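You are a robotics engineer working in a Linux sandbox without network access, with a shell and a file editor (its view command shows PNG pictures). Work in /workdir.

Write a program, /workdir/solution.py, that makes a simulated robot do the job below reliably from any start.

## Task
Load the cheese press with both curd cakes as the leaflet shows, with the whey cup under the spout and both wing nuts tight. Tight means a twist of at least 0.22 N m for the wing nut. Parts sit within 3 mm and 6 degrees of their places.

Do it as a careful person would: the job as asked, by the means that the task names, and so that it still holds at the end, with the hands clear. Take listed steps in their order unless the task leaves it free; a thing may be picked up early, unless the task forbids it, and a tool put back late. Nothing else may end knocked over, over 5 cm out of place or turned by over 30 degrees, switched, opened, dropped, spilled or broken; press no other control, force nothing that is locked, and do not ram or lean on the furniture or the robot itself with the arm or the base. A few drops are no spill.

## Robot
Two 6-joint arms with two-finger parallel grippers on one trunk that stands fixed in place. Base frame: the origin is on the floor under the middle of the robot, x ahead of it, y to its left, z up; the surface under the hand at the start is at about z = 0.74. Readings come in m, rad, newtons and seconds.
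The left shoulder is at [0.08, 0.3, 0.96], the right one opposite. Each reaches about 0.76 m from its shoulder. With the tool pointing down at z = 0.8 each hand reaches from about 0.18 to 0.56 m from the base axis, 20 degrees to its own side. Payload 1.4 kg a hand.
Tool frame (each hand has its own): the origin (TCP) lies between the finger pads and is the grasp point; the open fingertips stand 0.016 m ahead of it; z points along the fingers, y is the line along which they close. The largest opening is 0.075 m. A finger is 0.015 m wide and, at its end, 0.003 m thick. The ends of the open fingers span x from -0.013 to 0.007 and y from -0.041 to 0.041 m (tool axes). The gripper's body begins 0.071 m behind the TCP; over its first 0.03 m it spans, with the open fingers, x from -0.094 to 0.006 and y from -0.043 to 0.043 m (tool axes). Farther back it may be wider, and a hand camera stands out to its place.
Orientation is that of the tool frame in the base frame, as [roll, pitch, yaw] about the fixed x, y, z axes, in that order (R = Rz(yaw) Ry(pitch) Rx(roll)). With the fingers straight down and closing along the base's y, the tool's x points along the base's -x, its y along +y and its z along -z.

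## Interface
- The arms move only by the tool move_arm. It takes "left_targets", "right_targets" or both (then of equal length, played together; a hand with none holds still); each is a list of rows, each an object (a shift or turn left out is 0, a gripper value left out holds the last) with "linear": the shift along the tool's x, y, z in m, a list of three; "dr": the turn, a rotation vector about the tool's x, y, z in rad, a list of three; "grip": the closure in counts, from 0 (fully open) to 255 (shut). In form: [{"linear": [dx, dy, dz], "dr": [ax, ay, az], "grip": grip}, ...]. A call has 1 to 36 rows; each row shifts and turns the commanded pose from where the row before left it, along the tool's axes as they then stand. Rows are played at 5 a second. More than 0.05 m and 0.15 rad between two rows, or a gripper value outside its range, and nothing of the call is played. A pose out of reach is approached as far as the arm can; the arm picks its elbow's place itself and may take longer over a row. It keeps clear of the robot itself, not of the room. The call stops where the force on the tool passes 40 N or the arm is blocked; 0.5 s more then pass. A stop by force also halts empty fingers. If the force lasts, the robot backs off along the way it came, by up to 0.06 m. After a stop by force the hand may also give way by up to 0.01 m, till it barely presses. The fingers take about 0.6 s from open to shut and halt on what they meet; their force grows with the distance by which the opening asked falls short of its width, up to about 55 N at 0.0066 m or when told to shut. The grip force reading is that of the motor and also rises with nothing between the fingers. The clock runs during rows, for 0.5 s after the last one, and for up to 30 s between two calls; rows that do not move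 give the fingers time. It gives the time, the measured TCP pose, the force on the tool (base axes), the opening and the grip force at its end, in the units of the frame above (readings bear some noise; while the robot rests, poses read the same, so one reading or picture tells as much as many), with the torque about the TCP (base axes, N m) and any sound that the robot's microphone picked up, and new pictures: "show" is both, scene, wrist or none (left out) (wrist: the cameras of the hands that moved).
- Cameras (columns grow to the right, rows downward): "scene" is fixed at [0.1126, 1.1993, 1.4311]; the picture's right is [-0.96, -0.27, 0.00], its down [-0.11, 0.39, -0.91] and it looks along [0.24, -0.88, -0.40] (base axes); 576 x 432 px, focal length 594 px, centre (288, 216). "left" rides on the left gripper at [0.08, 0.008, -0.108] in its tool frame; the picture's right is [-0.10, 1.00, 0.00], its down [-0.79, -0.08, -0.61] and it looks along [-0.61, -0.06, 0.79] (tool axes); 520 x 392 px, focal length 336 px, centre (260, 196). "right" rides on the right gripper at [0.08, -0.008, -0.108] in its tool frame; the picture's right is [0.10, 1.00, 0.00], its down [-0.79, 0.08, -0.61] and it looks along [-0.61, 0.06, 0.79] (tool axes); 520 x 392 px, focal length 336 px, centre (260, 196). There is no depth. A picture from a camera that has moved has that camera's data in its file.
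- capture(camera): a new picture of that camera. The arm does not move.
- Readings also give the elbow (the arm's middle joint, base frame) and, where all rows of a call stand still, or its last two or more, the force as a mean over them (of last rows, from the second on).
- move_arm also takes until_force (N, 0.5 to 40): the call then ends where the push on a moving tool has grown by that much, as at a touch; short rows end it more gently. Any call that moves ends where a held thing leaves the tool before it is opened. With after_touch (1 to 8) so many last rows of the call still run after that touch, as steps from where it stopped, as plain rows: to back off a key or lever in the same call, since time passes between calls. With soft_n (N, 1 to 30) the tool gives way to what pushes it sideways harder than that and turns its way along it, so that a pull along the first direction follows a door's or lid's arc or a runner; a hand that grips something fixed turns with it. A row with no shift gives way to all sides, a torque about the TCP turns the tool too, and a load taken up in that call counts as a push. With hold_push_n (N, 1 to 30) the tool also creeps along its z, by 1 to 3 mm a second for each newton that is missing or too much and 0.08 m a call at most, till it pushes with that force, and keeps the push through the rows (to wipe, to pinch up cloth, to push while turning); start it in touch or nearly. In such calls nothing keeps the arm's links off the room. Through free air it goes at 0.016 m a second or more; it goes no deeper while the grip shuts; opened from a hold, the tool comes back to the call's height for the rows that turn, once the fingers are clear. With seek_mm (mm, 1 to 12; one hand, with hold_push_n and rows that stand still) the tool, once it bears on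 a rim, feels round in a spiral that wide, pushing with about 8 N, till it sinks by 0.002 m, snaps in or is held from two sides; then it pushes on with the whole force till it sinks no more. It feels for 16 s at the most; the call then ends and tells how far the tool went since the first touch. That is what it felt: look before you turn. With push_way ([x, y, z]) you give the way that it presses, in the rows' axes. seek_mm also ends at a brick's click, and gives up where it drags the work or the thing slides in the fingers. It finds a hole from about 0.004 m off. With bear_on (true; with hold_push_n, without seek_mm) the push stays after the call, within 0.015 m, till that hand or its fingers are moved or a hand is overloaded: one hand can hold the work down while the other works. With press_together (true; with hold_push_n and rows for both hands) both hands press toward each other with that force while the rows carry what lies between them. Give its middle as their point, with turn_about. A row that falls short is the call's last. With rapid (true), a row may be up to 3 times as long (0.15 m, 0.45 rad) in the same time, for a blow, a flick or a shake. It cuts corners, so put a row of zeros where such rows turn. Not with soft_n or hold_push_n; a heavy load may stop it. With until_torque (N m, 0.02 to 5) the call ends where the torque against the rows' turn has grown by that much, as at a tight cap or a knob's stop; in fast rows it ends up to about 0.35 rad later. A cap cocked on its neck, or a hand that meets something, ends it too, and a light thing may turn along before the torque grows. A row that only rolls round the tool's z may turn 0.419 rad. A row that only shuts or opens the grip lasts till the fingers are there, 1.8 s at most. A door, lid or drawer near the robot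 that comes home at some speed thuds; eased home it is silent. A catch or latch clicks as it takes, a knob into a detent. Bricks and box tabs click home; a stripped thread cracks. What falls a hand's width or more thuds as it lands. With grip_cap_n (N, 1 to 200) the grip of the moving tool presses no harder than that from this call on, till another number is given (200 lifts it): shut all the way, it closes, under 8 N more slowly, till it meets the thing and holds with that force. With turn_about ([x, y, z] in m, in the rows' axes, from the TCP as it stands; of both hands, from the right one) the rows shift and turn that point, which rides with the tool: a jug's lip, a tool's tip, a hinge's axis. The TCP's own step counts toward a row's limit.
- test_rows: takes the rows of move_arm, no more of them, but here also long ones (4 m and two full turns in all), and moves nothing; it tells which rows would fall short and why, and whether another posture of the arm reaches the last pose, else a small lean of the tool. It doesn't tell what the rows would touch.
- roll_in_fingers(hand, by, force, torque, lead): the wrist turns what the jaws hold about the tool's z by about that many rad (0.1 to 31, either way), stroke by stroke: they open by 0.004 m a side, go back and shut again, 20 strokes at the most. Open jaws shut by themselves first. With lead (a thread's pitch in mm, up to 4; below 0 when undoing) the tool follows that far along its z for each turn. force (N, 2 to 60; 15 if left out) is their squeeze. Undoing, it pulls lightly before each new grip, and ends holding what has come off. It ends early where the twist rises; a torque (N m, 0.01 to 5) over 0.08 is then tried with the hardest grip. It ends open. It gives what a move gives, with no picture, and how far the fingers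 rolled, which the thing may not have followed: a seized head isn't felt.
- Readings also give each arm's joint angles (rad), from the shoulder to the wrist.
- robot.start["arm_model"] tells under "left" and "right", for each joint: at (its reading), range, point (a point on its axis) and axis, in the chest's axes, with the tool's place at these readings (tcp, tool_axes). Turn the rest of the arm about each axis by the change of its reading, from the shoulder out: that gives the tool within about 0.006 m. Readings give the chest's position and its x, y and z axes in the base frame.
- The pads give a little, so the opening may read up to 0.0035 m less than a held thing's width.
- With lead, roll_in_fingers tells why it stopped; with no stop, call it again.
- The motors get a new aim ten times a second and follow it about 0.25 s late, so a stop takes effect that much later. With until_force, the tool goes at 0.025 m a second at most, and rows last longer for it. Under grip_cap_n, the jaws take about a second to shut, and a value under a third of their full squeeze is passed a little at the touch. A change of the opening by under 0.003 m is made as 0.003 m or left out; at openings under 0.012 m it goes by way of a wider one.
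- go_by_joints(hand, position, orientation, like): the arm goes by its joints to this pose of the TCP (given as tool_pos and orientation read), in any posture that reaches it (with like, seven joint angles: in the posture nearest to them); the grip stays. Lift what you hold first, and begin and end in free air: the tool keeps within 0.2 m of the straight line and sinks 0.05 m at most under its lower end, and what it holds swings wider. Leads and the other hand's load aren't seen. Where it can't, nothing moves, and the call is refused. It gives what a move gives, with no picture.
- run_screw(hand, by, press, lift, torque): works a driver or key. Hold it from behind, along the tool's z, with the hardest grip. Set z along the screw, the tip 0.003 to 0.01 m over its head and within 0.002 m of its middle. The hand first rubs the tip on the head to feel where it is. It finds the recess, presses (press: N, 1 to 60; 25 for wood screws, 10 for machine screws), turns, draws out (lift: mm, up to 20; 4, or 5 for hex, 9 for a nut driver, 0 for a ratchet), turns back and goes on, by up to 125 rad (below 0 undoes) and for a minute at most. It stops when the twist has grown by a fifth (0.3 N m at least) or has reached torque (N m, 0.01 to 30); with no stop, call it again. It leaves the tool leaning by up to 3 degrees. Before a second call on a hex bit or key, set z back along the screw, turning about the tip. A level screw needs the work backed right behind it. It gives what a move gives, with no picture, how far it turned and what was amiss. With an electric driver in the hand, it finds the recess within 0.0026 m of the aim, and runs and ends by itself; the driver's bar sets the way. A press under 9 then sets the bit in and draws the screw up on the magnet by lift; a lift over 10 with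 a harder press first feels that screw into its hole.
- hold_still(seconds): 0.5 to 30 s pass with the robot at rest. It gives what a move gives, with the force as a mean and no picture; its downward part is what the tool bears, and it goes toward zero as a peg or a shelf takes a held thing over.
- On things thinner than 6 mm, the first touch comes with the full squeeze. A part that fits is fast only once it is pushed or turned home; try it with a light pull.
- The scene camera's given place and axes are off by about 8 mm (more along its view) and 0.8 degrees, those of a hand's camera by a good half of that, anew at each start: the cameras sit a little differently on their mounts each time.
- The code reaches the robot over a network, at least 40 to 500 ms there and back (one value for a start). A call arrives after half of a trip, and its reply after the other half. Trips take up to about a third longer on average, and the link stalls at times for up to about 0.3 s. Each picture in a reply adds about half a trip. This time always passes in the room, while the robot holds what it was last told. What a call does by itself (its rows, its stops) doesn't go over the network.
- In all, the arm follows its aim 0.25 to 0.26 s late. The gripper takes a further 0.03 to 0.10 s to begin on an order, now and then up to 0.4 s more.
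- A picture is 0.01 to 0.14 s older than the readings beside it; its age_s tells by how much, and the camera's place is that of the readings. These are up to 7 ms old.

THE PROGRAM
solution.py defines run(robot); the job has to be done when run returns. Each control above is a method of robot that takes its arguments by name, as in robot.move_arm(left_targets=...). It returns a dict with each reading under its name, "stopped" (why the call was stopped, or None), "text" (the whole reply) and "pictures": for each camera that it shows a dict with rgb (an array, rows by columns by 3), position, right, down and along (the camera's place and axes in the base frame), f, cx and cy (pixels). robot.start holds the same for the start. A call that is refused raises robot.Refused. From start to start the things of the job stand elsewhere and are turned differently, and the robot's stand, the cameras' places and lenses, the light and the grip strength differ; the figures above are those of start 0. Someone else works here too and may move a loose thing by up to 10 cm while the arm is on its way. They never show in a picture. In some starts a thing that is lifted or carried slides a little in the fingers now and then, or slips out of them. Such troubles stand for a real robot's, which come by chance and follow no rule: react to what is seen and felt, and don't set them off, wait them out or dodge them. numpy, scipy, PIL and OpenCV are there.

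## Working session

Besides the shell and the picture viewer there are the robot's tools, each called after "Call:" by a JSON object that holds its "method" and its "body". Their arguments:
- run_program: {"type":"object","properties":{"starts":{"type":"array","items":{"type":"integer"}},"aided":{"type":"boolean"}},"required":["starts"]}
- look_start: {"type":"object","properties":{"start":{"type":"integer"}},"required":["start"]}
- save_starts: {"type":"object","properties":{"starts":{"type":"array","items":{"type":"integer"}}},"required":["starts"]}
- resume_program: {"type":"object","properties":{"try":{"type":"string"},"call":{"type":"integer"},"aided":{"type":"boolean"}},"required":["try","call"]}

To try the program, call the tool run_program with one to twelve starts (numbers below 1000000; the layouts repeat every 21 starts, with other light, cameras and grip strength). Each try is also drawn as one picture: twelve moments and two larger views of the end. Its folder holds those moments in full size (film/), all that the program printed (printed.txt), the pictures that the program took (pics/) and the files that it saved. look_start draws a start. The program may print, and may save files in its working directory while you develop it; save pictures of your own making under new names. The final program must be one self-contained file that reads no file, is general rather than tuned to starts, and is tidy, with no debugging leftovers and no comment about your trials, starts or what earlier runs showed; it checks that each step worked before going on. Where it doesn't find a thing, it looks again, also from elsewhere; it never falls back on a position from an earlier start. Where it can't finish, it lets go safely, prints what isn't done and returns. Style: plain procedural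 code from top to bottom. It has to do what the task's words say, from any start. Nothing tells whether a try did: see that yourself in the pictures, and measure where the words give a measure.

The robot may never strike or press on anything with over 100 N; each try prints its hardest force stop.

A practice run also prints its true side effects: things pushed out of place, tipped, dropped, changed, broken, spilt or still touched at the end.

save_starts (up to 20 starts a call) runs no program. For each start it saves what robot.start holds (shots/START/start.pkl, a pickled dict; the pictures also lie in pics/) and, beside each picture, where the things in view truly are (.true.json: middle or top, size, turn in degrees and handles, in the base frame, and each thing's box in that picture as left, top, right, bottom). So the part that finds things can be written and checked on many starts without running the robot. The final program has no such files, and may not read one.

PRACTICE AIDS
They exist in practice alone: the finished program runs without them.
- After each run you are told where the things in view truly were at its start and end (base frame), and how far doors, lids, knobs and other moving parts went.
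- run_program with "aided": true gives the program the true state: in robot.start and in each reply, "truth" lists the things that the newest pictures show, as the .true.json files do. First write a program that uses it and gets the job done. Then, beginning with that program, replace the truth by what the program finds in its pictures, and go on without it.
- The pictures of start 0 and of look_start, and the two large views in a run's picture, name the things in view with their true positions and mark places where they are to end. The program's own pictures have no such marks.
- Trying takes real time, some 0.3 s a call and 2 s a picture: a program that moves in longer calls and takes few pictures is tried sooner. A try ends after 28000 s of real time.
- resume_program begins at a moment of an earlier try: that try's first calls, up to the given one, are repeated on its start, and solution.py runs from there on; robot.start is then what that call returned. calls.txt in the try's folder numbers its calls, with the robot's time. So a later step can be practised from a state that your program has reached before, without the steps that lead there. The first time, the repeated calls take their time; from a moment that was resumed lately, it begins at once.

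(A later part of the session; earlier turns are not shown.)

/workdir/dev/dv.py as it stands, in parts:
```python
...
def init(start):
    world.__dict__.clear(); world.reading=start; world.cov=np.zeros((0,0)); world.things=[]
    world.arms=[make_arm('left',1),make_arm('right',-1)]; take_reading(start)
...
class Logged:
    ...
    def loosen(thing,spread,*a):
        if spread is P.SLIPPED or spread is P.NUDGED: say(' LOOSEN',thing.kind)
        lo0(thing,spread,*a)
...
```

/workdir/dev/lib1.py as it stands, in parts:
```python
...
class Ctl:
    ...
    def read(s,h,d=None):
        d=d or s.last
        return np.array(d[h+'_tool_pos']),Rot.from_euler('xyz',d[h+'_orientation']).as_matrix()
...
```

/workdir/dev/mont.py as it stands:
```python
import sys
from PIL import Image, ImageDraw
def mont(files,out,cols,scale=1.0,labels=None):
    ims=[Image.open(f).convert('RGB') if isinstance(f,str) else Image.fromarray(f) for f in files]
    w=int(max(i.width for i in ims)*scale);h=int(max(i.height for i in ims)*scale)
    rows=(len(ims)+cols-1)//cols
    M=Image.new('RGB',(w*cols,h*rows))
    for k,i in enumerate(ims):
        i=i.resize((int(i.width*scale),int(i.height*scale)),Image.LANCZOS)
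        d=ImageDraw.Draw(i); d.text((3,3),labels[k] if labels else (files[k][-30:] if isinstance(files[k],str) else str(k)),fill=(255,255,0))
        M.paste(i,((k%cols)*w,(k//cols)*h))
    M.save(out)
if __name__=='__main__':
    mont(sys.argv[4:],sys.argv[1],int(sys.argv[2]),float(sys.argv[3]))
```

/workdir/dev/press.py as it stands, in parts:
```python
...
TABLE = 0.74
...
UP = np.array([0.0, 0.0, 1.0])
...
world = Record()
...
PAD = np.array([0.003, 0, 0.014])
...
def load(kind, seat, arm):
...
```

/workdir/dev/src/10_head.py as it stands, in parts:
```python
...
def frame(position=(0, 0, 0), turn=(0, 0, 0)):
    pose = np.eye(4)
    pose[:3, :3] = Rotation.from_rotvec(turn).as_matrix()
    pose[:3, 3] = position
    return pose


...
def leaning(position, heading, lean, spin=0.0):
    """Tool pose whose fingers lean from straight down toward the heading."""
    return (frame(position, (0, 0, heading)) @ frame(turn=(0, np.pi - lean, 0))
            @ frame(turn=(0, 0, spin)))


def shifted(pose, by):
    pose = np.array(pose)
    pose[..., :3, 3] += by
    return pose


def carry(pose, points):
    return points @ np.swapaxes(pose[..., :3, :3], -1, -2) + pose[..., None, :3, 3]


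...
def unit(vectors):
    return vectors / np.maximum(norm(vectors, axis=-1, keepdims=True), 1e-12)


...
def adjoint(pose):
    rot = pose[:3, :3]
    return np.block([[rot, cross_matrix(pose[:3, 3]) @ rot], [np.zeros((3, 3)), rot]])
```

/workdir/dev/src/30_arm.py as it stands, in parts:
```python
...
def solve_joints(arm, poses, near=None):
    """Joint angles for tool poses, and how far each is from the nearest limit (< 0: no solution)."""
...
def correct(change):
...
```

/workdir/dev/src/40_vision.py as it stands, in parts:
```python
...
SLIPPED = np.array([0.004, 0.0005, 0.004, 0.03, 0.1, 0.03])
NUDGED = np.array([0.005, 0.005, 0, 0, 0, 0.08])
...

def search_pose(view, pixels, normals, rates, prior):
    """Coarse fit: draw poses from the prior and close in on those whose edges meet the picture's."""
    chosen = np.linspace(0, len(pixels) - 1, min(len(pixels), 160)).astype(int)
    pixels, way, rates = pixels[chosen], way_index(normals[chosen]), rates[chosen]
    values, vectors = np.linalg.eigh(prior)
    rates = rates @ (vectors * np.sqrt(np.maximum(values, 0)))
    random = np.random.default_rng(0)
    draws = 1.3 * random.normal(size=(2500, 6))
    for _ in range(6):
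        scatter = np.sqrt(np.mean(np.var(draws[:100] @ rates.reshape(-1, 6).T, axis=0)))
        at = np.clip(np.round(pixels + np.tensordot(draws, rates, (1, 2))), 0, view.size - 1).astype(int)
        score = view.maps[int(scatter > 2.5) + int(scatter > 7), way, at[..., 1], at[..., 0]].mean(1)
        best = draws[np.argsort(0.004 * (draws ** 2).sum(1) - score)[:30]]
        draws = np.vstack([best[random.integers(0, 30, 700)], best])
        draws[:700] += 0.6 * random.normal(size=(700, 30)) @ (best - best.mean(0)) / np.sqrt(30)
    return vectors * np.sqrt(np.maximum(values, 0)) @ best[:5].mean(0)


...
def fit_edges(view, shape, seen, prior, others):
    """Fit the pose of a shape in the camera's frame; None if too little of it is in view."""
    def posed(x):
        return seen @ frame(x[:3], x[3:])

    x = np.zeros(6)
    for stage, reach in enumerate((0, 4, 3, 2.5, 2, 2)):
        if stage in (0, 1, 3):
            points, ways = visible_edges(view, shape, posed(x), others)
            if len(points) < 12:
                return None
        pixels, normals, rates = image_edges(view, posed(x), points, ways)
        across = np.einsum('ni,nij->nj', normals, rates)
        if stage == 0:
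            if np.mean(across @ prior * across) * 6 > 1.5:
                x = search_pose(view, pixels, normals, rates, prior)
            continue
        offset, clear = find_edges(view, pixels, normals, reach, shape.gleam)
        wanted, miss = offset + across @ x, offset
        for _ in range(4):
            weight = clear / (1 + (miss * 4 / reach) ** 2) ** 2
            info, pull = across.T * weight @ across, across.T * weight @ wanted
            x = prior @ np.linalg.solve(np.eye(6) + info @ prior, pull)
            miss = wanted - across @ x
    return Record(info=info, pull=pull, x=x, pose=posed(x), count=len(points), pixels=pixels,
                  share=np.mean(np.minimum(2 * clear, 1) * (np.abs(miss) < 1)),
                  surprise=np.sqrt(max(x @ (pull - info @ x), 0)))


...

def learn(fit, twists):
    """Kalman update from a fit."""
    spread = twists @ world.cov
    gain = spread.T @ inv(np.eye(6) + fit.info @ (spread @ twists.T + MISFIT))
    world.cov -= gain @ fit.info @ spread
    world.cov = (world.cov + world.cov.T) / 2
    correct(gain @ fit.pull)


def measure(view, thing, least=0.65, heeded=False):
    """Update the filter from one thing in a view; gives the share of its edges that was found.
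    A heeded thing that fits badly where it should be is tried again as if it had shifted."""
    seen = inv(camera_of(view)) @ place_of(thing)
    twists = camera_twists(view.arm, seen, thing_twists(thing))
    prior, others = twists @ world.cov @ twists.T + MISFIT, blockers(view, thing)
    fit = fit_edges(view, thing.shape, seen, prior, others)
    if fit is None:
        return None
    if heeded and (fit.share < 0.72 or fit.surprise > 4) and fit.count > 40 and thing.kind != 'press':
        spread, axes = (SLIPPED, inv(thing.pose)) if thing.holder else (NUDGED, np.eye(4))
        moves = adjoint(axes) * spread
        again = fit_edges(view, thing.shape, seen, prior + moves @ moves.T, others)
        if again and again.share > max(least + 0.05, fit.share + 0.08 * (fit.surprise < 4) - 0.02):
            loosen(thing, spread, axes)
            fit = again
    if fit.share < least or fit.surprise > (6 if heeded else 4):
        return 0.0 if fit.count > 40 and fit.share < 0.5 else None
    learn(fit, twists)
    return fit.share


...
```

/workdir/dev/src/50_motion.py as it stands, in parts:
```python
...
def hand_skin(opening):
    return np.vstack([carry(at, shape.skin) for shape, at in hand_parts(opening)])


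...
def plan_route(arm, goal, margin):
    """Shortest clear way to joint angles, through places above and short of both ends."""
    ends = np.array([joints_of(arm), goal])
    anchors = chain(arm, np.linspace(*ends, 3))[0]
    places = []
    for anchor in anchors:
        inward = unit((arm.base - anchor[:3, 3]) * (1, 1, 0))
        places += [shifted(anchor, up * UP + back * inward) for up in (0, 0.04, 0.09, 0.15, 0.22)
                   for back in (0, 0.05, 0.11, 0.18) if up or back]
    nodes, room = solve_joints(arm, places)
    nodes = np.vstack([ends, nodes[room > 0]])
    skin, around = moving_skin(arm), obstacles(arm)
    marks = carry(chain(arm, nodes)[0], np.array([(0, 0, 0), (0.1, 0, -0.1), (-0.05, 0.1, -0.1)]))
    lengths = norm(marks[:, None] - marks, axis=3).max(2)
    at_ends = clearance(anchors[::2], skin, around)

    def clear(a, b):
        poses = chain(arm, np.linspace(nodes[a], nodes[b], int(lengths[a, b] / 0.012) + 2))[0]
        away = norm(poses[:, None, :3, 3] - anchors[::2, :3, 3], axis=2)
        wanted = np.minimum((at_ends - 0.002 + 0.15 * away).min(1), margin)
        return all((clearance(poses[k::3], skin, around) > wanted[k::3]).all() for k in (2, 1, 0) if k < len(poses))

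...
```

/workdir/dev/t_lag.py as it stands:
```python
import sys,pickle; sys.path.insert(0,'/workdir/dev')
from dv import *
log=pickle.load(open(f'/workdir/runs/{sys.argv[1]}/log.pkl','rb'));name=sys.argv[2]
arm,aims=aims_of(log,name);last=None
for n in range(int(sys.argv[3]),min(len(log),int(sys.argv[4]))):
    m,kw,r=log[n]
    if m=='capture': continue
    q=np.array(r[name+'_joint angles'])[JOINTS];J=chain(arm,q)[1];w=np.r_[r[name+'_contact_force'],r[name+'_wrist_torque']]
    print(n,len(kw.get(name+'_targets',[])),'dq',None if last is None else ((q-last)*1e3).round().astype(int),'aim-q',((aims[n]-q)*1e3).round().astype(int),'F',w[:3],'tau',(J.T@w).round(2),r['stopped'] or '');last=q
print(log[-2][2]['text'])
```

Call:
{"method": "run_program", "body": {"starts": [0,1,3], "aided": true}}

```text
start 0: the program crashed; ended at 187 s after 86 calls; force stops 0; side effects: press tray is still touched; picture: runs/012_start0/film.png
truly, at the start (base frame, m): whey pan middle [0.579, 0.25, 0.749], turned -70.0 degrees; cheese mould middle [0.331, 0.287, 0.775], turned -122.0 degrees; curd cake middle [0.337, -0.179, 0.774], turned -101.0 degrees; wooden follower middle [0.45, -0.178, 0.767], turned -63.0 degrees; cheese mould middle [0.442, 0.234, 0.775], turned -88.0 degrees; curd cake middle [0.321, -0.262, 0.774], turned -101.0 degrees; wooden follower middle [0.504, -0.297, 0.767], turned -80.0 degrees; pressure bar middle [0.576, -0.388, 0.748], turned -9.0 degrees; whey cup middle [0.605, 0.403, 0.762], turned -64.0 degrees; wing nut middle [0.477, -0.482, 0.751], turned -127.0 degrees; wing nut middle [0.386, -0.352, 0.751], turned -98.0 degrees; curd board middle [0.329, -0.22, 0.746], turned -101.0 degrees
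truly, at the end (base frame, m): whey pan middle [0.583, 0.251, 0.779], turned -70.0 degrees; cheese mould middle [0.331, 0.287, 0.775], turned -122.0 degrees; curd cake middle [0.337, -0.179, 0.774], turned -101.0 degrees; wooden follower middle [0.45, -0.178, 0.767], turned -63.0 degrees; cheese mould middle [0.442, 0.234, 0.775], turned -88.0 degrees; curd cake middle [0.321, -0.262, 0.774], turned -101.0 degrees; wooden follower middle [0.504, -0.297, 0.767], turned -80.0 degrees; pressure bar middle [0.576, -0.388, 0.748], turned -9.0 degrees; whey cup middle [0.449, 0.0, 0.772], turned -41.0 degrees; wing nut middle [0.477, -0.482, 0.751], turned -127.0 degrees; wing nut middle [0.386, -0.352, 0.751], turned -98.0 degrees; curd board middle [0.329, -0.22, 0.746], turned -101.0 degrees; press leaflet middle [0.818, 0.058, 0.873], turned -90.0 degrees
 w=128]  look l pan0.75 cup0.71
[53 t=124 w=131]  look l pan0.78 cup0.80
[56 t=130 w=135]  settle True 3 calls [-0.4 -0.7 -0.2] [10. -0.  4.]
[57 t=133 w=137]  grip (0, 12) -> 0.0475 13.2
[59 t=135 w=139]  look l pan0.79 cup0.74 cup est [611.5 399.2 792.9] yaw -2.6 tilt 1.6 | true [608. 404. 792.] yaw -64.0 tilt 1
[61 t=145 w=151]  look l pre0.77 cup0.77 cup est [445.3  -8.7 792.6] yaw 18.4 tilt 0.6 | true [444.  -5. 793.] yaw -43.0 tilt 1
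[61 t=145 w=151]  settle False 0 calls [-3.9 -4.8 13.6] [ -6.   8. -22.]
[65 t=153 w=158]  settle True 4 calls [ 0.4 -0.5  1.1] [ -7. -10.  38.]
[66 t=153 w=158]  look l pre0.71 cup0.78 cup est [448.9  -3.9 778.9] yaw 21.8 tilt 0.5 | true [447.   0. 779.] yaw -39.0 tilt 1
[66 t=153 w=159]  settle True 0 calls [-0.1  0.2 -0.1] [-5. -8. 37.]
[68 t=156 w=162]  look l pre0.74 cup0.76 cup est [451.6  -4.  771.2] yaw 20.4 tilt 0.5 | true [449.   0. 772.] yaw -41.0 tilt 1
[69 t=158 w=164]  grip (0.058800000000000005,) -> 0.0585 0.0
[71 t=161 w=166]  look l pre0.75 pan0.68 cup0.77
[71 t=161 w=166] DONE cup est [450.6  -3.9 771.4] yaw 20.3 tilt 0.8 | true [449.   0. 772.] yaw -41.0 tilt 0
[71 t=161 w=166] CHECKPOINT cup
[72 t=163 w=167]  grip (0.043800000000000006,) -> 0.0436 0.1
[74 t=168 w=171]  look l pre0.84 pan0.81
[76 t=171 w=173]  look l pre0.66 mou0.98 pan0.79
[78 t=174 w=176]  look l mou0.72 pan0.81
[83 t=183 w=183]  settle True 5 calls [-0.9 -0.7  1. ] [-4.  4. -1.]
[84 t=184 w=184]  grip (0, 200) -> 0.0235 55.4
[86 t=187 w=187]  look l pre0.52 mou0.75 pan0.76 pan est [583.3 246.  779.7] yaw 19.7 tilt 1.0 | true [583. 251. 779.] yaw -70.0 tilt 1
Traceback (most recent call last):
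  File "solution.py", line 11, in run
    pan=done(load('pan',seat_in(press,(0,0,BED),.008,-.004,.0007),L),'pan')
             ~~~~^^^^^^^^^^^^^^^^^^^^^^^^^^^^^^^^^^^^^^^^^^^^^^^^^^^
  File "/workdir/dev/press.py", line 1262, in load
    put(thing, plan, seat)
    ~~~^^^^^^^^^^^^^^^^^^^
  File "/workdir/dev/press.py", line 1228, in put
    travel(arm, shifted(at(seat.mouth), 0.015 * UP) @ inv(thing.pose))
    ~~~~~~^^^^^^^^^^^^^^^^^^^^^^^^^^^^^^^^^^^^^^^^^^^^^^^^^^^^^^^^^^^^
  File "/workdir/dev/press.py", line 984, in travel
    raise Trouble(f'the {arm.name} arm finds no clear way')
press.Trouble: the left arm finds no clear way

start 1: the program crashed; ended at 186 s after 74 calls; force stops 0; side effects: none; picture: runs/012_start1/film.png
truly, at the start (base frame, m): whey pan middle [0.627, 0.311, 0.749], turned -119.0 degrees; cheese mould middle [0.36, 0.304, 0.775], turned -90.0 degrees; curd cake middle [0.361, -0.185, 0.774], turned -66.0 degrees; wooden follower middle [0.617, -0.219, 0.767], turned -102.0 degrees; cheese mould middle [0.464, 0.199, 0.775], turned -83.0 degrees; curd cake middle [0.395, -0.262, 0.774], turned -66.0 degrees; wooden follower middle [0.529, -0.211, 0.767], turned -83.0 degrees; pressure bar middle [0.546, -0.385, 0.748], turned 10.0 degrees; whey cup middle [0.457, 0.439, 0.762], turned -113.0 degrees; wing nut middle [0.314, -0.457, 0.751], turned -97.0 degrees; wing nut middle [0.489, -0.465, 0.751], turned -101.0 degrees; curd board middle [0.378, -0.224, 0.746], turned -66.0 degrees
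truly, at the end (base frame, m): whey pan middle [0.721, 0.345, 0.749], turned -118.0 degrees; cheese mould middle [0.36, 0.304, 0.775], turned -90.0 degrees; curd cake middle [0.361, -0.185, 0.774], turned -66.0 degrees; wooden follower middle [0.617, -0.219, 0.767], turned -102.0 degrees; cheese mould middle [0.464, 0.199, 0.775], turned -83.0 degrees; curd cake middle [0.395, -0.262, 0.774], turned -66.0 degrees; wooden follower middle [0.529, -0.211, 0.767], turned -83.0 degrees; pressure bar middle [0.546, -0.385, 0.748], turned 10.0 degrees; whey cup middle [0.449, 0.0, 0.772], turned -83.0 degrees; wing nut middle [0.314, -0.457, 0.751], turned -97.0 degrees; wing nut middle [0.489, -0.465, 0.751], turned -101.0 degrees; curd board middle [0.378, -0.224, 0.746], turned -66.0 degrees
6 t=95 w=111] nut est [ 303.8 -458.6  751. ] yaw -82.6 tilt 0.0 | true [ 314. -457.  751.] yaw -97.0 tilt 0
[47 t=127 w=130]  grip (0.0688,) -> 0.0692 0.1
[49 t=130 w=133]  look l pre0.93 mou0.90 mou0.98 pan0.89 cup0.87
[51 t=134 w=135]  LOOSEN cup
[51 t=134 w=136]  look l pre0.83 mou0.83 mou0.92 pan0.85 cup0.74
[53 t=138 w=138]  look l pre0.74 mou0.95 pan0.81 cup0.67
[55 t=143 w=141]  settle True 2 calls [ 0.   0.2 -0.1] [ -1. -11.  10.]
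[56 t=146 w=143]  grip (0, 12) -> 0.0479 15.2
[58 t=148 w=146]  look l pre0.73 mou0.87 pan0.91 cup0.59 cup est [455.1 441.4 788.9] yaw -1.1 tilt 0.9 | true [460. 441. 788.] yaw -113.0 tilt 1
[60 t=156 w=155]  LOOSEN cup
[60 t=156 w=155]  look l pre0.73 fol1.00 fol0.80 cup0.69 cup est [431.8  -3.  791. ] yaw 29.6 tilt 0.3 | true [440.  -2. 791.] yaw -83.0 tilt 0
[60 t=156 w=155]  settle False 0 calls [-9.1 -1.6 12. ] [-2. -5. -8.]
[63 t=164 w=161]  settle True 3 calls [-0.  -0.1  0.6] [  9.  -8. -58.]
[64 t=164 w=162]  look l pre0.70 fol1.00 fol0.75 cup0.67 cup est [441.2  -1.6 779.5] yaw 26.7 tilt 0.7 | true [449.  -1. 780.] yaw -86.0 tilt 0
[64 t=164 w=162]  settle True 0 calls [0.4 0.2 0.4] [  8.  -9. -58.]
[66 t=168 w=166]  look l pre0.71 fol0.71 cup0.60 cup est [441.5  -1.1 773.5] yaw 30.0 tilt 0.2 | true [449.   0. 774.] yaw -83.0 tilt 0
[67 t=171 w=168]  grip (0.058800000000000005,) -> 0.0589 0.1
[69 t=174 w=171]  look l pre0.71 fol0.93 cup0.88
[69 t=174 w=171] DONE cup est [441.   -1.4 771.4] yaw 30.1 tilt 0.4 | true [449.   0. 772.] yaw -83.0 tilt 0
[69 t=174 w=171] CHECKPOINT cup
[70 t=176 w=172]  grip (0.043800000000000006,) -> 0.0441 0.1
[72 t=182 w=176]  LOOSEN pan
[72 t=182 w=176]  look l pre0.91 pan0.82
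[74 t=185 w=179]  look l pre0.85 pan0.00
Traceback (most recent call last):
  File "solution.py", line 11, in run
    pan=done(load('pan',seat_in(press,(0,0,BED),.008,-.004,.0007),L),'pan')
             ~~~~^^^^^^^^^^^^^^^^^^^^^^^^^^^^^^^^^^^^^^^^^^^^^^^^^^^
  File "/workdir/dev/press.py", line 1261, in load
    take(thing, plan)
    ~~~~^^^^^^^^^^^^^
  File "/workdir/dev/press.py", line 1187, in take
    sight(arm, thing)
    ~~~~~^^^^^^^^^^^^
  File "/workdir/dev/press.py", line 1157, in sight
    raise Trouble(f'the {thing.kind} is not where it was')
press.Trouble: the pan is not where it was

start 3: the program crashed; ended at 231 s after 131 calls; force stops 0; side effects: press tray is still touched; picture: runs/012_start3/film.png
truly, at the start (base frame, m): whey pan middle [0.557, 0.231, 0.749], turned -91.0 degrees; cheese mould middle [0.333, 0.226, 0.775], turned -74.0 degrees; curd cake middle [0.367, -0.18, 0.774], turned -84.0 degrees; wooden follower middle [0.509, -0.181, 0.767], turned -89.0 degrees; cheese mould middle [0.449, 0.21, 0.775], turned -91.0 degrees; curd cake middle [0.377, -0.263, 0.774], turned -84.0 degrees; wooden follower middle [0.614, -0.313, 0.767], turned -98.0 degrees; pressure bar middle [0.543, -0.384, 0.748], turned -2.0 degrees; whey cup middle [0.54, 0.435, 0.762], turned -80.0 degrees; wing nut middle [0.389, -0.479, 0.751], turned -80.0 degrees; wing nut middle [0.638, -0.464, 0.751], turned -77.0 degrees; curd board middle [0.372, -0.222, 0.746], turned -84.0 degrees
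truly, at the end (base frame, m): whey pan middle [0.562, 0.231, 0.782], turned -92.0 degrees; cheese mould middle [0.333, 0.226, 0.775], turned -74.0 degrees; curd cake middle [0.367, -0.18, 0.774], turned -84.0 degrees; wooden follower middle [0.509, -0.181, 0.767], turned -89.0 degrees; cheese mould middle [0.449, 0.21, 0.775], turned -91.0 degrees; curd cake middle [0.377, -0.263, 0.774], turned -84.0 degrees; wooden follower middle [0.614, -0.313, 0.767], turned -98.0 degrees; pressure bar middle [0.543, -0.384, 0.748], turned -2.0 degrees; whey cup middle [0.449, 0.0, 0.772], turned -73.0 degrees; wing nut middle [0.638, -0.464, 0.751], turned -77.0 degrees; curd board middle [0.372, -0.222, 0.746], turned -84.0 degrees; press leaflet middle [0.753, 0.007, 0.873], turned -86.0 degrees
6.4  -3.4 779.5] yaw 10.9 tilt 2.2 | true [450.  -1. 779.] yaw -72.0 tilt 1
[101 t=186 w=212]  settle False 0 calls [1.  0.  0.5] [14. 36. 14.]
[105 t=192 w=220]  settle False 4 calls [-0.5 -0.9  0.2] [  1.  10. -28.]
[106 t=192 w=221]  LOOSEN cup
[106 t=192 w=221]  look l pre0.64 cup0.80 cup est [444.3  -3.7 779.2] yaw 8.4 tilt 1.9 | true [448.  -1. 779.] yaw -75.0 tilt 1
[106 t=192 w=221]  settle False 0 calls [-0.9 -0.3  0.2] [ 11.  30. -30.]
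[110 t=199 w=230]  settle False 4 calls [-0.6 -0.7 -0.8] [-7. 22. 11.]
[111 t=199 w=231]  look l pre0.62 cup0.84 cup est [444.5  -3.4 778.2] yaw 10.9 tilt 1.3 | true [450.   1. 778.] yaw -72.0 tilt 2
[111 t=199 w=231]  settle True 0 calls [-0.6 -0.5 -0.9] [-7. 22. 14.]
[113 t=202 w=235]  look l pre0.60 fol0.75 cup0.93 cup est [444.9  -2.9 773.2] yaw 10.2 tilt 0.5 | true [449.   0. 773.] yaw -73.0 tilt 2
[114 t=204 w=236]  grip (0.058800000000000005,) -> 0.0584 0.1
[116 t=206 w=239]  look l pre0.63 fol0.65 cup0.74
[116 t=206 w=239] DONE cup est [444.8  -3.2 772.1] yaw 10.3 tilt 0.6 | true [449.   0. 772.] yaw -73.0 tilt 0
[116 t=206 w=239] CHECKPOINT cup
[117 t=208 w=240]  grip (0.043800000000000006,) -> 0.0434 0.0
[119 t=213 w=244]  LOOSEN pan
[119 t=213 w=244]  look l pre0.91 mou1.00 pan0.80
[121 t=215 w=247]  look l pre0.00 mou0.99 pan0.80
[123 t=218 w=250]  look l pre0.72 mou0.96 pan0.78
[128 t=227 w=257]  settle True 5 calls [-0.9 -0.7 -0.4] [ 1.  2. -3.]
[129 t=228 w=258]  grip (0, 200) -> 0.0236 54.3
[131 t=230 w=261]  look l pre0.69 mou0.99 pan0.80 pan est [554.6 229.9 781.8] yaw -1.5 tilt 1.1 | true [562. 231. 782.] yaw -92.0 tilt 1
Traceback (most recent call last):
  File "solution.py", line 11, in run
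    pan=done(load('pan',seat_in(press,(0,0,BED),.008,-.004,.0007),L),'pan')
             ~~~~^^^^^^^^^^^^^^^^^^^^^^^^^^^^^^^^^^^^^^^^^^^^^^^^^^^
  File "/workdir/dev/press.py", line 1262, in load
    put(thing, plan, seat)
    ~~~^^^^^^^^^^^^^^^^^^^
  File "/workdir/dev/press.py", line 1228, in put
    travel(arm, shifted(at(seat.mouth), 0.015 * UP) @ inv(thing.pose))
    ~~~~~~^^^^^^^^^^^^^^^^^^^^^^^^^^^^^^^^^^^^^^^^^^^^^^^^^^^^^^^^^^^^
  File "/workdir/dev/press.py", line 984, in travel
    raise Trouble(f'the {arm.name} arm finds no clear way')
press.Trouble: the left arm finds no clear way
```

```bash
cd /workdir/dev; grep -n "" ../runs/012_start3/printed.txt | sed -n '14,62p' | cut -c1-170; ls ../runs/012_start3/ov | tr '\n' ' '; python t_lag.py 012_start3 left 60 100 | cut -c1-110 | head -32
```

```text
14:[46 t=74 w=100] nut est [ 382.6 -480.9  751. ] yaw -82.9 tilt 0.0 | true [ 389. -479.  751.] yaw -80.0 tilt 0
15:[47 t=105 w=119]  grip (0.0688,) -> 0.069 0.0
16:[49 t=108 w=122]  look l pan0.70 cup0.84
17:[51 t=111 w=124]  look l pan0.73 cup0.76
18:[53 t=114 w=127]  look l cup0.68
19:[56 t=119 w=130]  settle True 3 calls [-0.2  0.9  0.3] [-4. -0. -1.]
20:[57 t=122 w=132]  grip (0, 12) -> 0.0466 15.6
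21:[59 t=124 w=135]  look l pan0.71 cup0.67 cup est [538.9 435.9 791.4] yaw 0.6 tilt 1.3 | true [543. 436. 791.] yaw -80.0 tilt 1
22:[61 t=131 w=144]  LOOSEN cup
23:[61 t=131 w=144]  look l pre0.69 fol0.85 cup0.69 cup est [440.4  -7.6 791. ] yaw 9.0 tilt 0.7 | true [445.  -5. 791.] yaw -72.0 tilt 1
24:[61 t=131 w=144]  settle False 0 calls [-4.4 -4.6 12. ] [ -4.  12. -19.]
25:[64 t=136 w=149]  settle True 3 calls [-0.1  0.1 -0.7] [-4. -8. 57.]
26:[65 t=136 w=150]  look l pre0.62 pan0.74 cup0.66 cup est [444.8  -2.6 778.8] yaw 13.6 tilt 0.6 | true [450.   0. 779.] yaw -68.0 tilt 0
27:[65 t=136 w=150]  settle True 0 calls [ 0.5  0.5 -0.3] [ -4. -10.  62.]
28:[67 t=140 w=154]  LOOSEN cup
29:[67 t=140 w=154]  look l pre0.61 fol0.65 pan0.69 cup0.73 cup est [447.8  -2.  780.1] yaw 11.4 tilt 2.1 | true [449.   0. 772.] yaw -70.0 tilt 0
30:[69 t=142 w=157]  look l pre0.00 fol0.75 pan0.67 cup0.73 cup est [448.1  -1.9 781.3] yaw 11.6 tilt 2.0 | true [449.   0. 772.] yaw -70.0 tilt 0
31:[69 t=142 w=157]  settle False 0 calls [2.8 1.1 2.2] [-2. 35. 27.]
32:[73 t=148 w=165]  settle False 4 calls [2.  0.2 2.2] [ 8.  5. 65.]
33:[74 t=148 w=166]  look l pre0.61 cup0.67 cup est [447.   -2.4 781. ] yaw 13.9 tilt 0.6 | true [449.   0. 773.] yaw -68.0 tilt 2
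34:[74 t=148 w=166]  settle False 0 calls [2.2 0.9 1.9] [ 8.  6. 66.]
35:[78 t=155 w=173]  settle False 4 calls [ 0.9 -0.5  1.7] [-2.  8. 79.]
36:[79 t=155 w=174]  LOOSEN cup
37:[79 t=155 w=174]  look l pre0.63 cup0.72 cup est [447.5  -2.6 772.2] yaw 15.0 tilt 1.5 | true [448.   0. 773.] yaw -67.0 tilt 2
38:[79 t=155 w=174]  settle False 0 calls [ 3.3  0.9 -6.8] [ 15. -21.  86.]
39:[83 t=162 w=181]  settle False 4 calls [-0.1  0.9 -2.8] [14. -8. 83.]
40:[84 t=162 w=182]  look l pre0.57 pan0.76 cup0.57 cup est [444.6  -2.1 776.1] yaw 15.0 tilt 1.0 | true [445.   0. 776.] yaw -67.0 tilt 1
41:[84 t=162 w=182]  settle False 0 calls [ 0.2  1.4 -3. ] [ 14. -11.  86.]
42:[88 t=169 w=190]  settle True 4 calls [-0.3  0.4 -0.1] [ -4. -10. 112.]
43:[89 t=169 w=190]  LOOSEN cup
44:[89 t=169 w=190]  look l pre0.69 pan0.68 cup0.70 cup est [439.6  -3.7 779. ] yaw 16.2 tilt 1.9 | true [445.  -1. 780.] yaw -66.0 tilt 1
45:[89 t=169 w=190]  settle False 0 calls [-4.4 -0.9 -0.1] [-14. -30. 107.]
46:[93 t=176 w=198]  settle False 4 calls [-0.7  0.3 -0. ] [ -2. -23.  53.]
47:[95 t=178 w=202]  LOOSEN cup
48:[95 t=178 w=202]  look l pre0.63 fol1.00 cup0.72 cup est [445.6  -2.8 780.4] yaw 10.4 tilt 2.2 | true [449.  -1. 772.] yaw -72.0 tilt 0
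49:[97 t=180 w=205]  look l pre0.64 cup0.71 cup est [445.4  -2.7 780.3] yaw 10.5 tilt 2.1 | true [449.  -1. 772.] yaw -72.0 tilt 0
50:[97 t=180 w=205]  settle True 0 calls [-0.1  0.3  1.3] [-3. 37.  7.]
51:[99 t=183 w=209]  LOOSEN cup
52:[99 t=183 w=209]  look l pre0.63 pan0.00 cup0.63 cup est [446.2  -2.8 774.7] yaw 10.9 tilt 7.1 | true [449.  -1. 772.] yaw -72.0 tilt 1
53:[101 t=186 w=212]  LOOSEN cup
54:[101 t=186 w=212]  look l pre0.00 fol1.00 cup0.63 cup est [446.4  -3.4 779.5] yaw 10.9 tilt 2.2 | true [450.  -1. 779.] yaw -72.0 tilt 1
55:[101 t=186 w=212]  settle False 0 calls [1.  0.  0.5] [14. 36. 14.]
56:[105 t=192 w=220]  settle False 4 calls [-0.5 -0.9  0.2] [  1.  10. -28.]
57:[106 t=192 w=221]  LOOSEN cup
58:[106 t=192 w=221]  look l pre0.64 cup0.80 cup est [444.3  -3.7 779.2] yaw 8.4 tilt 1.9 | true [448.  -1. 779.] yaw -75.0 tilt 1
59:[106 t=192 w=221]  settle False 0 calls [-0.9 -0.3  0.2] [ 11.  30. -30.]
60:[110 t=199 w=230]  settle False 4 calls [-0.6 -0.7 -0.8] [-7. 22. 11.]
61:[111 t=199 w=231]  look l pre0.62 cup0.84 cup est [444.5  -3.4 778.2] yaw 10.9 tilt 1.3 | true [450.   1. 778.] yaw -72.0 tilt 2
62:[111 t=199 w=231]  settle True 0 calls [-0.6 -0.5 -0.9] [-7. 22. 14.]
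0049_l.jpg 0051_l.jpg 0053_l.jpg 0059_l.jpg 0061_l.jpg 0065_l.jpg 0067_l.jpg 0069_l.jpg 0074_l.jpg 0079_l.jpg 0084_l.jpg 0089_l.jpg 0095_l.jpg 0097_l.jpg 0099_l.jpg 0101_l.jpg 0106_l.jpg 0111_l.jpg 0113_l.jpg 0116_l.jpg 0119_l.jpg 0121_l.jpg 0123_l.jpg 0131_l.jpg 60 29 dq None aim-q [ -3 -15   2 -11  20  17] F [ 1.2 -1.2 -1.1] tau [ 0.16  0.36 -0.17 -0.17 -0.17 -0.03] 
62 6 dq [  2  24   0 -28  51  47] aim-q [-3 -5  0 -3  5  8] F [ 0.4 -0.2 -1.2] tau [ 0.04  0.47  0.18 -0.01 -0
63 5 dq [ 0  7  0  9  0 21] aim-q [-1 -5  0 -5 10  6] F [ 0.4  0.4 -0.7] tau [-0.24  0.36  0.25  0.1   0.03 -0
64 5 dq [0 6 0 0 0 0] aim-q [-1 -9  0 -5 10  5] F [ 0.3 -0.9 -0.9] tau [ 0.27  0.33  0.01 -0.06 -0.17  0.02] 
66 11 dq [ -2  10  23 -49 -16 -49] aim-q [ -7  -3   7 -26 -14 -11] F [-2.5 -1.   3. ] tau [ 1.06 -1.2  -0.49 -
68 5 dq [ 0 -2 -2  3  2  2] aim-q [-1 -8  1 -9  7  3] F [ 0.9 -0.7 -0.4] tau [-0.01  0.02 -0.28 -0.19 -0.05  0
70 6 dq [23  7 -2  6 61 68] aim-q [ 2 -6  1 -7 15  8] F [-0.2  0.5 -0.9] tau [-0.07  0.52  0.47  0.21 -0.02 -0
71 5 dq [-2  0  0  0  0 -7] aim-q [ 2 -4 -2 -7  6 -2] F [ 0.1  0.  -0.7] tau [-0.06  0.27  0.14  0.01 -0.02  0
72 5 dq [ 0  0  0 -2 -4 -9] aim-q [ 0 -2 -2 -5  1 -2] F [-0.3 -1.  -1.3] tau [ 0.47  0.54  0.22  0.04 -0.22  0
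73 5 dq [ -1   0   0  -2  -3 -12] aim-q [ 1  1 -2 -5  0 -2] F [-0.2 -0.1 -0.7] tau [ 0.1   0.33  0.23  0.07 -0
75 5 dq [ 1  0  0  2  2 10] aim-q [-1 -1 -2 -2 -5  8] F [ 0.  -0.7 -1.6] tau [ 0.26  0.66  0.28  0.04 -0.18  0
76 5 dq [  0   0   0  -4  -6 -14] aim-q [ 0  1 -2  0 -2  5] F [ 0.6 -0.4  0.3] tau [-0.04 -0.23 -0.33 -0.16 -0
77 5 dq [ 0  0  0  7  9 32] aim-q [ 0  2 -2 -2 -7  1] F [0.  1.1 0.5] tau [-0.39 -0.09  0.16  0.14  0.13 -0.06
78 5 dq [ 2  0  0 -1 -3 -7] aim-q [-2  4 -2 -2 -5 -4] F [-0.6  0.9  0.2] tau [-0.18  0.08  0.33  0.21  0.07 -0
80 5 dq [  0 -15  -1  26 -13  23] aim-q [ 0 -5 -1 -2  2 -7] F [-0.2  0.4 -0.2] tau [-0.06  0.15  0.2   0.1  -0
81 5 dq [  0   0   0   0   0 -20] aim-q [ 0 -8 -3 -3  2  0] F [ 0.   0.3 -0.2] tau [-0.13  0.09  0.1   0.02  0
82 5 dq [  0 -11   0   0   0   0] aim-q [ 0 -1 -3 -3  2 -1] F [0.1 0.1 0.2] tau [-0.09 -0.08 -0.05 -0.    0.03
83 5 dq [ 0 12  0 -2  2  0] aim-q [  0 -10  -3  -1   0   0] F [ 0.3 -0.3 -1.4] tau [ 0.02  0.58  0.26  0.04 -0
85 5 dq [ 0 -8  0 11  2 25] aim-q [ 0 -7 -3 -7  0  1] F [ 0.9 -1.  -1.1] tau [ 0.11  0.33 -0.13 -0.16 -0.13  0
86 5 dq [ 0  0  0  0  0 17] aim-q [ 0 -7 -3 -6  3 -1] F [ 0.4 -0.3 -1. ] tau [-0.    0.36  0.09 -0.04 -0.07  0
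87 5 dq [0 0 0 0 0 0] aim-q [ 0 -8 -3 -6  3 -2] F [ 0.7 -0.3 -1.2] tau [-0.11  0.5   0.16  0.01 -0.05 -0.  ] 
88 5 dq [ 0  0  0  0  0 -9] aim-q [ 0 -8 -3 -6  3  6] F [-0.3  0.8 -0.4] tau [-0.18  0.32  0.41  0.21  0.02 -0
90 6 dq [-14   0   1 -30 -46 -87] aim-q [-6 -8 -4 -4  0 -6] F [ 0.9 -0.8 -0.4] tau [ 0.02  0.01 -0.3  -0.2  -0
91 5 dq [  0   0   0   0  14 -24] aim-q [-3 -8 -3 -5 -3  4] F [-1.2 -0.3  0. ] tau [ 0.49  0.09  0.22  0.13 -0
92 5 dq [ 0  0  0  9  2 28] aim-q [ -3  -8  -3 -10  -1   1] F [0.  0.  0.1] tau [ 0.   -0.05 -0.03 -0.01 -0.01
93 5 dq [ 0  0  0  0  0 14] aim-q [ -2  -8  -3 -11   1  -4] F [ 0.2 -1.2 -0.2] tau [ 0.41 -0.04 -0.28 -0.17 -0
94 11 dq [-10  15   7 -35 -28 -56] aim-q [ -6   0   1 -19 -17   0] F [-1.6  0.7  3.8] tau [ 0.23 -1.52 -0.55 -
96 5 dq [1 0 0 2 2 0] aim-q [ -3  -9  -3 -11   0   1] F [-0.2 -0.8  0.8] tau [ 0.37 -0.48 -0.43 -0.21 -0.12  0
98 10 dq [ 21   2  39 -76  63  -5] aim-q [-10  11   9 -36 -33  -6] F [-4.6  1.9  7.4] tau [ 0.68 -2.72 -0.55  
time: 230.5
left_tool_pos: [0.5187, 0.2296, 0.7953]
left_orientation: [3.134, 0.319, 3.105]
```

```bash
cd /workdir/dev; cat > crop.py <<'EOF'
import sys
from PIL import Image
import numpy as np
from mont import mont
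# crop.py cols x0 y0 x1 y1 scale files   (box in 2x overlay pixels)
c=int(sys.argv[1]);b=tuple(map(int,sys.argv[2:6]));s=float(sys.argv[6]);F=sys.argv[7:]
ims=[]
for f in F:
    a=np.array(Image.open(f).convert('RGB').crop(b)).astype(float);ims.append((255*(a/255)**.7).astype(np.uint8)[::-1,::-1].copy())
mont(ims,'/workdir/dev/m.png',c,s,[f[-22:] for f in F])
EOF
python crop.py 3 300 80 780 520 1.2 ../runs/012_start3/ov/00{59,61,65,67,79,99}_l.jpg
```

```text
(no output)
```

View /workdir/dev/m.png

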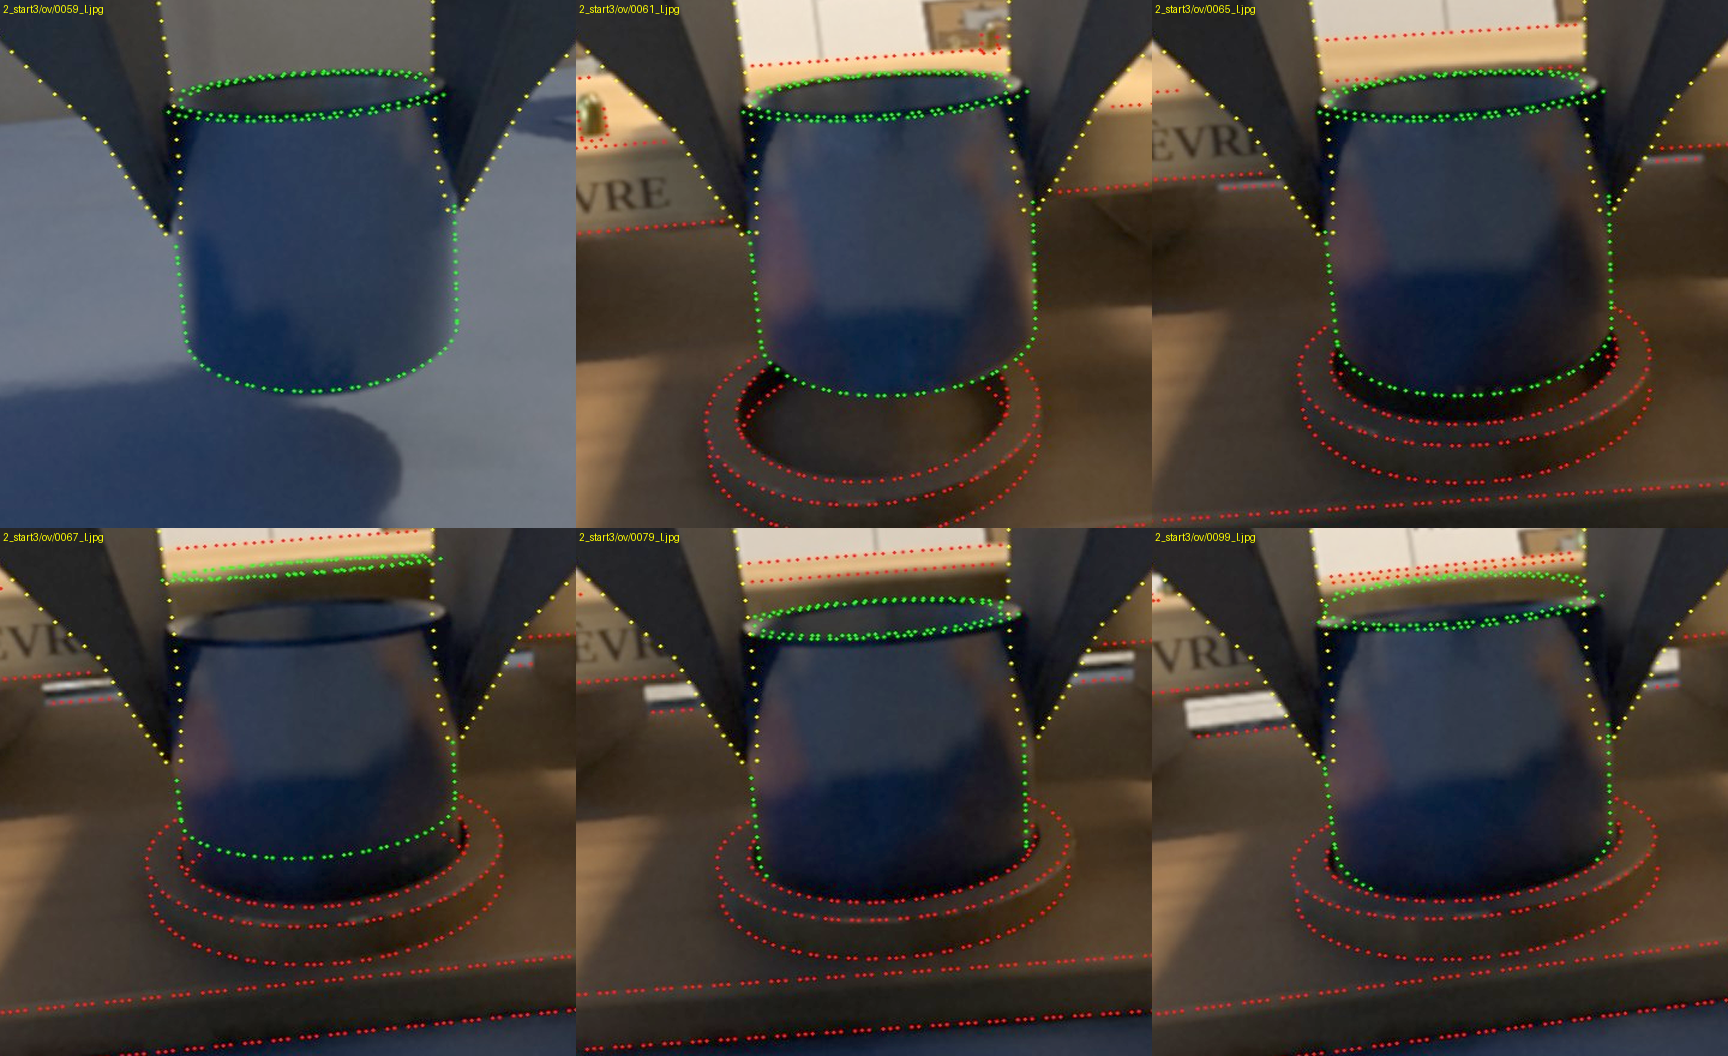

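```bash
cd /workdir/dev; python - <<'EOF'
s=open('src/40_vision.py').read()
s=s.replace('''def search_pose(view, pixels, normals, rates, prior):''','''def edge_worth(pixels, normals):
    """Edges that lie on top of each other in the picture count only once."""
    apart = (pixels[:, None] - pixels).astype(np.float32)
    across = np.einsum('ijk,ik->ij', apart, normals.astype(np.float32))
    return np.minimum(1.6 / np.exp(-across ** 2 / 4 - (apart ** 2).sum(2) / 12.5).sum(1), 1)


def search_pose(view, pixels, normals, rates, worth, prior):''')
s=s.replace('''    chosen = np.linspace(0, len(pixels) - 1, min(len(pixels), 160)).astype(int)
''','''    chosen = np.searchsorted(np.cumsum(worth), np.linspace(0, 0.999 * worth.sum(), min(len(pixels), 160)))
''')
s=s.replace('''        across = np.einsum('ni,nij->nj', normals, rates)
        if stage == 0:''','''        across = np.einsum('ni,nij->nj', normals, rates)
        if stage in (0, 1, 3):
            worth = edge_worth(pixels, normals)
        if stage == 0:''')
s=s.replace("x = search_pose(view, pixels, normals, rates, prior)","x = search_pose(view, pixels, normals, rates, worth, prior)")
s=s.replace("weight = clear / (1","weight = worth * clear / (1")
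s=s.replace("count=len(points), pixels=pixels,","count=worth.sum(),").replace("share=np.mean(np.minimum(2 * clear, 1) * (np.abs(miss) < 1)),","share=np.average(np.minimum(2 * clear, 1) * (np.abs(miss) < 1), weights=worth),")
a=s.index("    if heeded and (fit.share");b=s.index("    learn(fit, twists)\n    return fit.share")
s=s[:a]+'''    if heeded and thing.kind != 'press' and fit.count > 30:
        spread, axes = (SLIPPED, inv(thing.pose)) if thing.holder else (NUDGED, np.eye(4))
        moves = adjoint(axes) * spread
        again = fit_edges(view, thing.shape, seen, prior + moves @ moves.T, others) if fit.share < 0.7 else None
        if again and again.share > max(least + 0.08, fit.share + 0.15):
            loosen(thing, spread, axes)
            fit = again
        elif fit.surprise > 4 and fit.share > least + 0.05:
            loosen(thing, spread / 4, axes)
            fit.surprise /= 2
    if fit.share < least or fit.surprise > (6 if heeded else 4):
        return 0.0 if fit.count > 30 and fit.share < 0.5 else None
'''+s[b:]
open('src/40_vision.py','w').write(s)

s=open('src/50_motion.py').read()
a=s.index("        inward = unit(");b=s.index("    nodes, room = solve_joints(arm, places)")
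s=s[:a]+'''        inward, backward = unit(np.array([arm.base - anchor[:3, 3], -anchor[:3, 2] - anchor[:3, 0]]) * (1, 1, 0))
        places += [shifted(anchor, up * UP + back) for up in (0, 0.04, 0.09, 0.15, 0.22)
                   for back in (0 * UP, 0.05 * inward, 0.11 * inward, 0.18 * inward, 0.09 * backward) if up or back.any()]
'''+s[b:]
s=s.replace("0.15 * away","0.1 * away")
open('src/50_motion.py','w').write(s)
EOF
sh build.sh; cat t_plan.py; cat > t_z.py <<'EOF'
import sys,pickle; sys.path.insert(0,'/workdir/dev')
from dv import *
log=pickle.load(open('/workdir/runs/012_start1/log.pkl','rb'));init(log[0][2]);correct(np.zeros(len(world.cov)));L=world.arms[0]
for z in(.746,.775):
 for lean in range(0,71,10):
  out=[]
  for head in(0,20,40,60):
    r=np.arange(.15,.85,.01);ok=solve_joints(L,[leaning((.08+x,.3,z),np.radians(head),np.radians(lean))@frame(-PAD) for x in r])[1]>0
    out.append((r[ok].min().round(2),r[ok].max().round(2)) if ok.any() else None)
  g=leaning((.5,.3,z),0,np.radians(lean))@frame(-PAD);sk=hand_skin(.04);print(z,lean,[tuple(map(float,o)) if o else None for o in out],'gap',(carry(g,sk[sk[:,2]<-.03])[:,2].min()-TABLE).round(3))
print(L.limits)
EOF
python t_z.py
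```

```text
import sys,pickle,glob; sys.path.insert(0,'/workdir/dev')
from dv import *
def layout(n):
    st=pickle.load(open(f'/workdir/shots/{n}/start.pkl','rb'));init(st)
    for a in world.arms: a.errors[:]=0;a.q=solve_joints(a,around_shoulder(a,*REST))[0][0]
    tr={}
    for f in glob.glob(f'/workdir/shots/{n}/pics/*.true.json'):
        d=json.load(open(f))
        for t in (d if isinstance(d,list) else d.get('things',d)):
            if t['name'] in NAMES: tr[t['name'],tuple(t['centre'])]=t
    add_thing('press',upright(.59 if n==14 else .537,.05*(n in(2,4,10,18)),TABLE),STANDING)
    for t in tr.values(): add_thing(*true_pose(t),STANDING)
def desc(p,start,goal):
    if not np.isfinite(p.cost): return 'NONE'
    a=start@p.grip;b=goal@upright(0,0,0,p.turn)@p.grip
    return '%s%.1f l%d h%d>%d'%(p.arm.name[0],p.cost,round(np.degrees(np.arccos(-a[2,2]))),*[round(np.degrees(np.arctan2(x[1,2],x[0,2]))) for x in(a,b)])
if __name__=='__main__':
  for n in map(int,sys.argv[1:]):
    layout(n);pr=world.things[0].pose;out=[];t0=time.time()
    of=lambda k:[t for t in world.things if t.kind==k]
    for kind,places,rise,arm in (('cup',[(CUP_X,0,.0085)],.02,0),('pan',[(0,0,.06)],.02,0),('mould',[(0,-.04,.064),(0,.04,.064)],.03,0),('cake',[(0,.04,.108),(0,-.04,.108)],.04,1),('follower',[(0,.04,.111),(0,-.04,.111)],.035,1)):
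        left=of(kind)
        for pl in places:
            goal=pr@frame(pl)
            if not left: out.append(kind+'?');continue
            ps=[(plan_move(world.arms[arm],t,t.pose,goal,rise),t) for t in left];p,t=min(ps,key=lambda x:x[0].cost)
            out.append(kind[:3]+' '+desc(p,t.pose,goal));left=[x for x in left if x is not t];t.pose=shifted(goal,(0,0,-.042*(kind=='cake')))
    print(n,' | '.join(out),round(time.time()-t0),flush=True)
0.746 0 [(0.15, 0.46), (0.15, 0.46), (0.15, 0.47), (0.15, 0.48)] gap 0.051
0.746 10 [(0.15, 0.5), (0.15, 0.5), (0.15, 0.5), (0.15, 0.5)] gap 0.05
0.746 20 [(0.15, 0.55), (0.15, 0.55), (0.15, 0.54), (0.15, 0.53)] gap 0.047
0.746 30 [(0.19, 0.59), (0.18, 0.59), (0.16, 0.57), (0.15, 0.55)] gap 0.044
0.746 40 [(0.23, 0.64), (0.22, 0.63), (0.18, 0.6), (0.15, 0.57)] gap 0.024
0.746 50 [(0.27, 0.67), (0.25, 0.66), (0.2, 0.63), (0.15, 0.58)] gap -0.002
0.746 60 [(0.32, 0.7), (0.29, 0.69), (0.21, 0.66), (0.17, 0.6)] gap -0.029
0.746 70 [(0.43, 0.72), (0.39, 0.71), (0.16, 0.68), (0.23, 0.61)] gap -0.054
0.775 0 [(0.15, 0.46), (0.15, 0.46), (0.15, 0.47), (0.15, 0.48)] gap 0.08
0.775 10 [(0.15, 0.5), (0.15, 0.5), (0.15, 0.5), (0.15, 0.5)] gap 0.079
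0.775 20 [(0.15, 0.55), (0.15, 0.54), (0.15, 0.54), (0.15, 0.52)] gap 0.076
0.775 30 [(0.17, 0.59), (0.16, 0.59), (0.15, 0.57), (0.15, 0.54)] gap 0.073
0.775 40 [(0.22, 0.63), (0.21, 0.63), (0.17, 0.6), (0.15, 0.56)] gap 0.053
0.775 50 [(0.27, 0.67), (0.25, 0.66), (0.19, 0.63), (0.15, 0.58)] gap 0.027
0.775 60 [(0.3, 0.7), (0.28, 0.69), (0.21, 0.66), (0.17, 0.6)] gap 0.0
0.775 70 [(0.4, 0.73), (0.36, 0.72), (0.16, 0.68), (0.23, 0.61)] gap -0.025
[[-2.58 -1.54  0.03 -1.54  0.03 -2.06]
 [ 3.02  2.06  3.05  1.54  3.11  2.06]]
```

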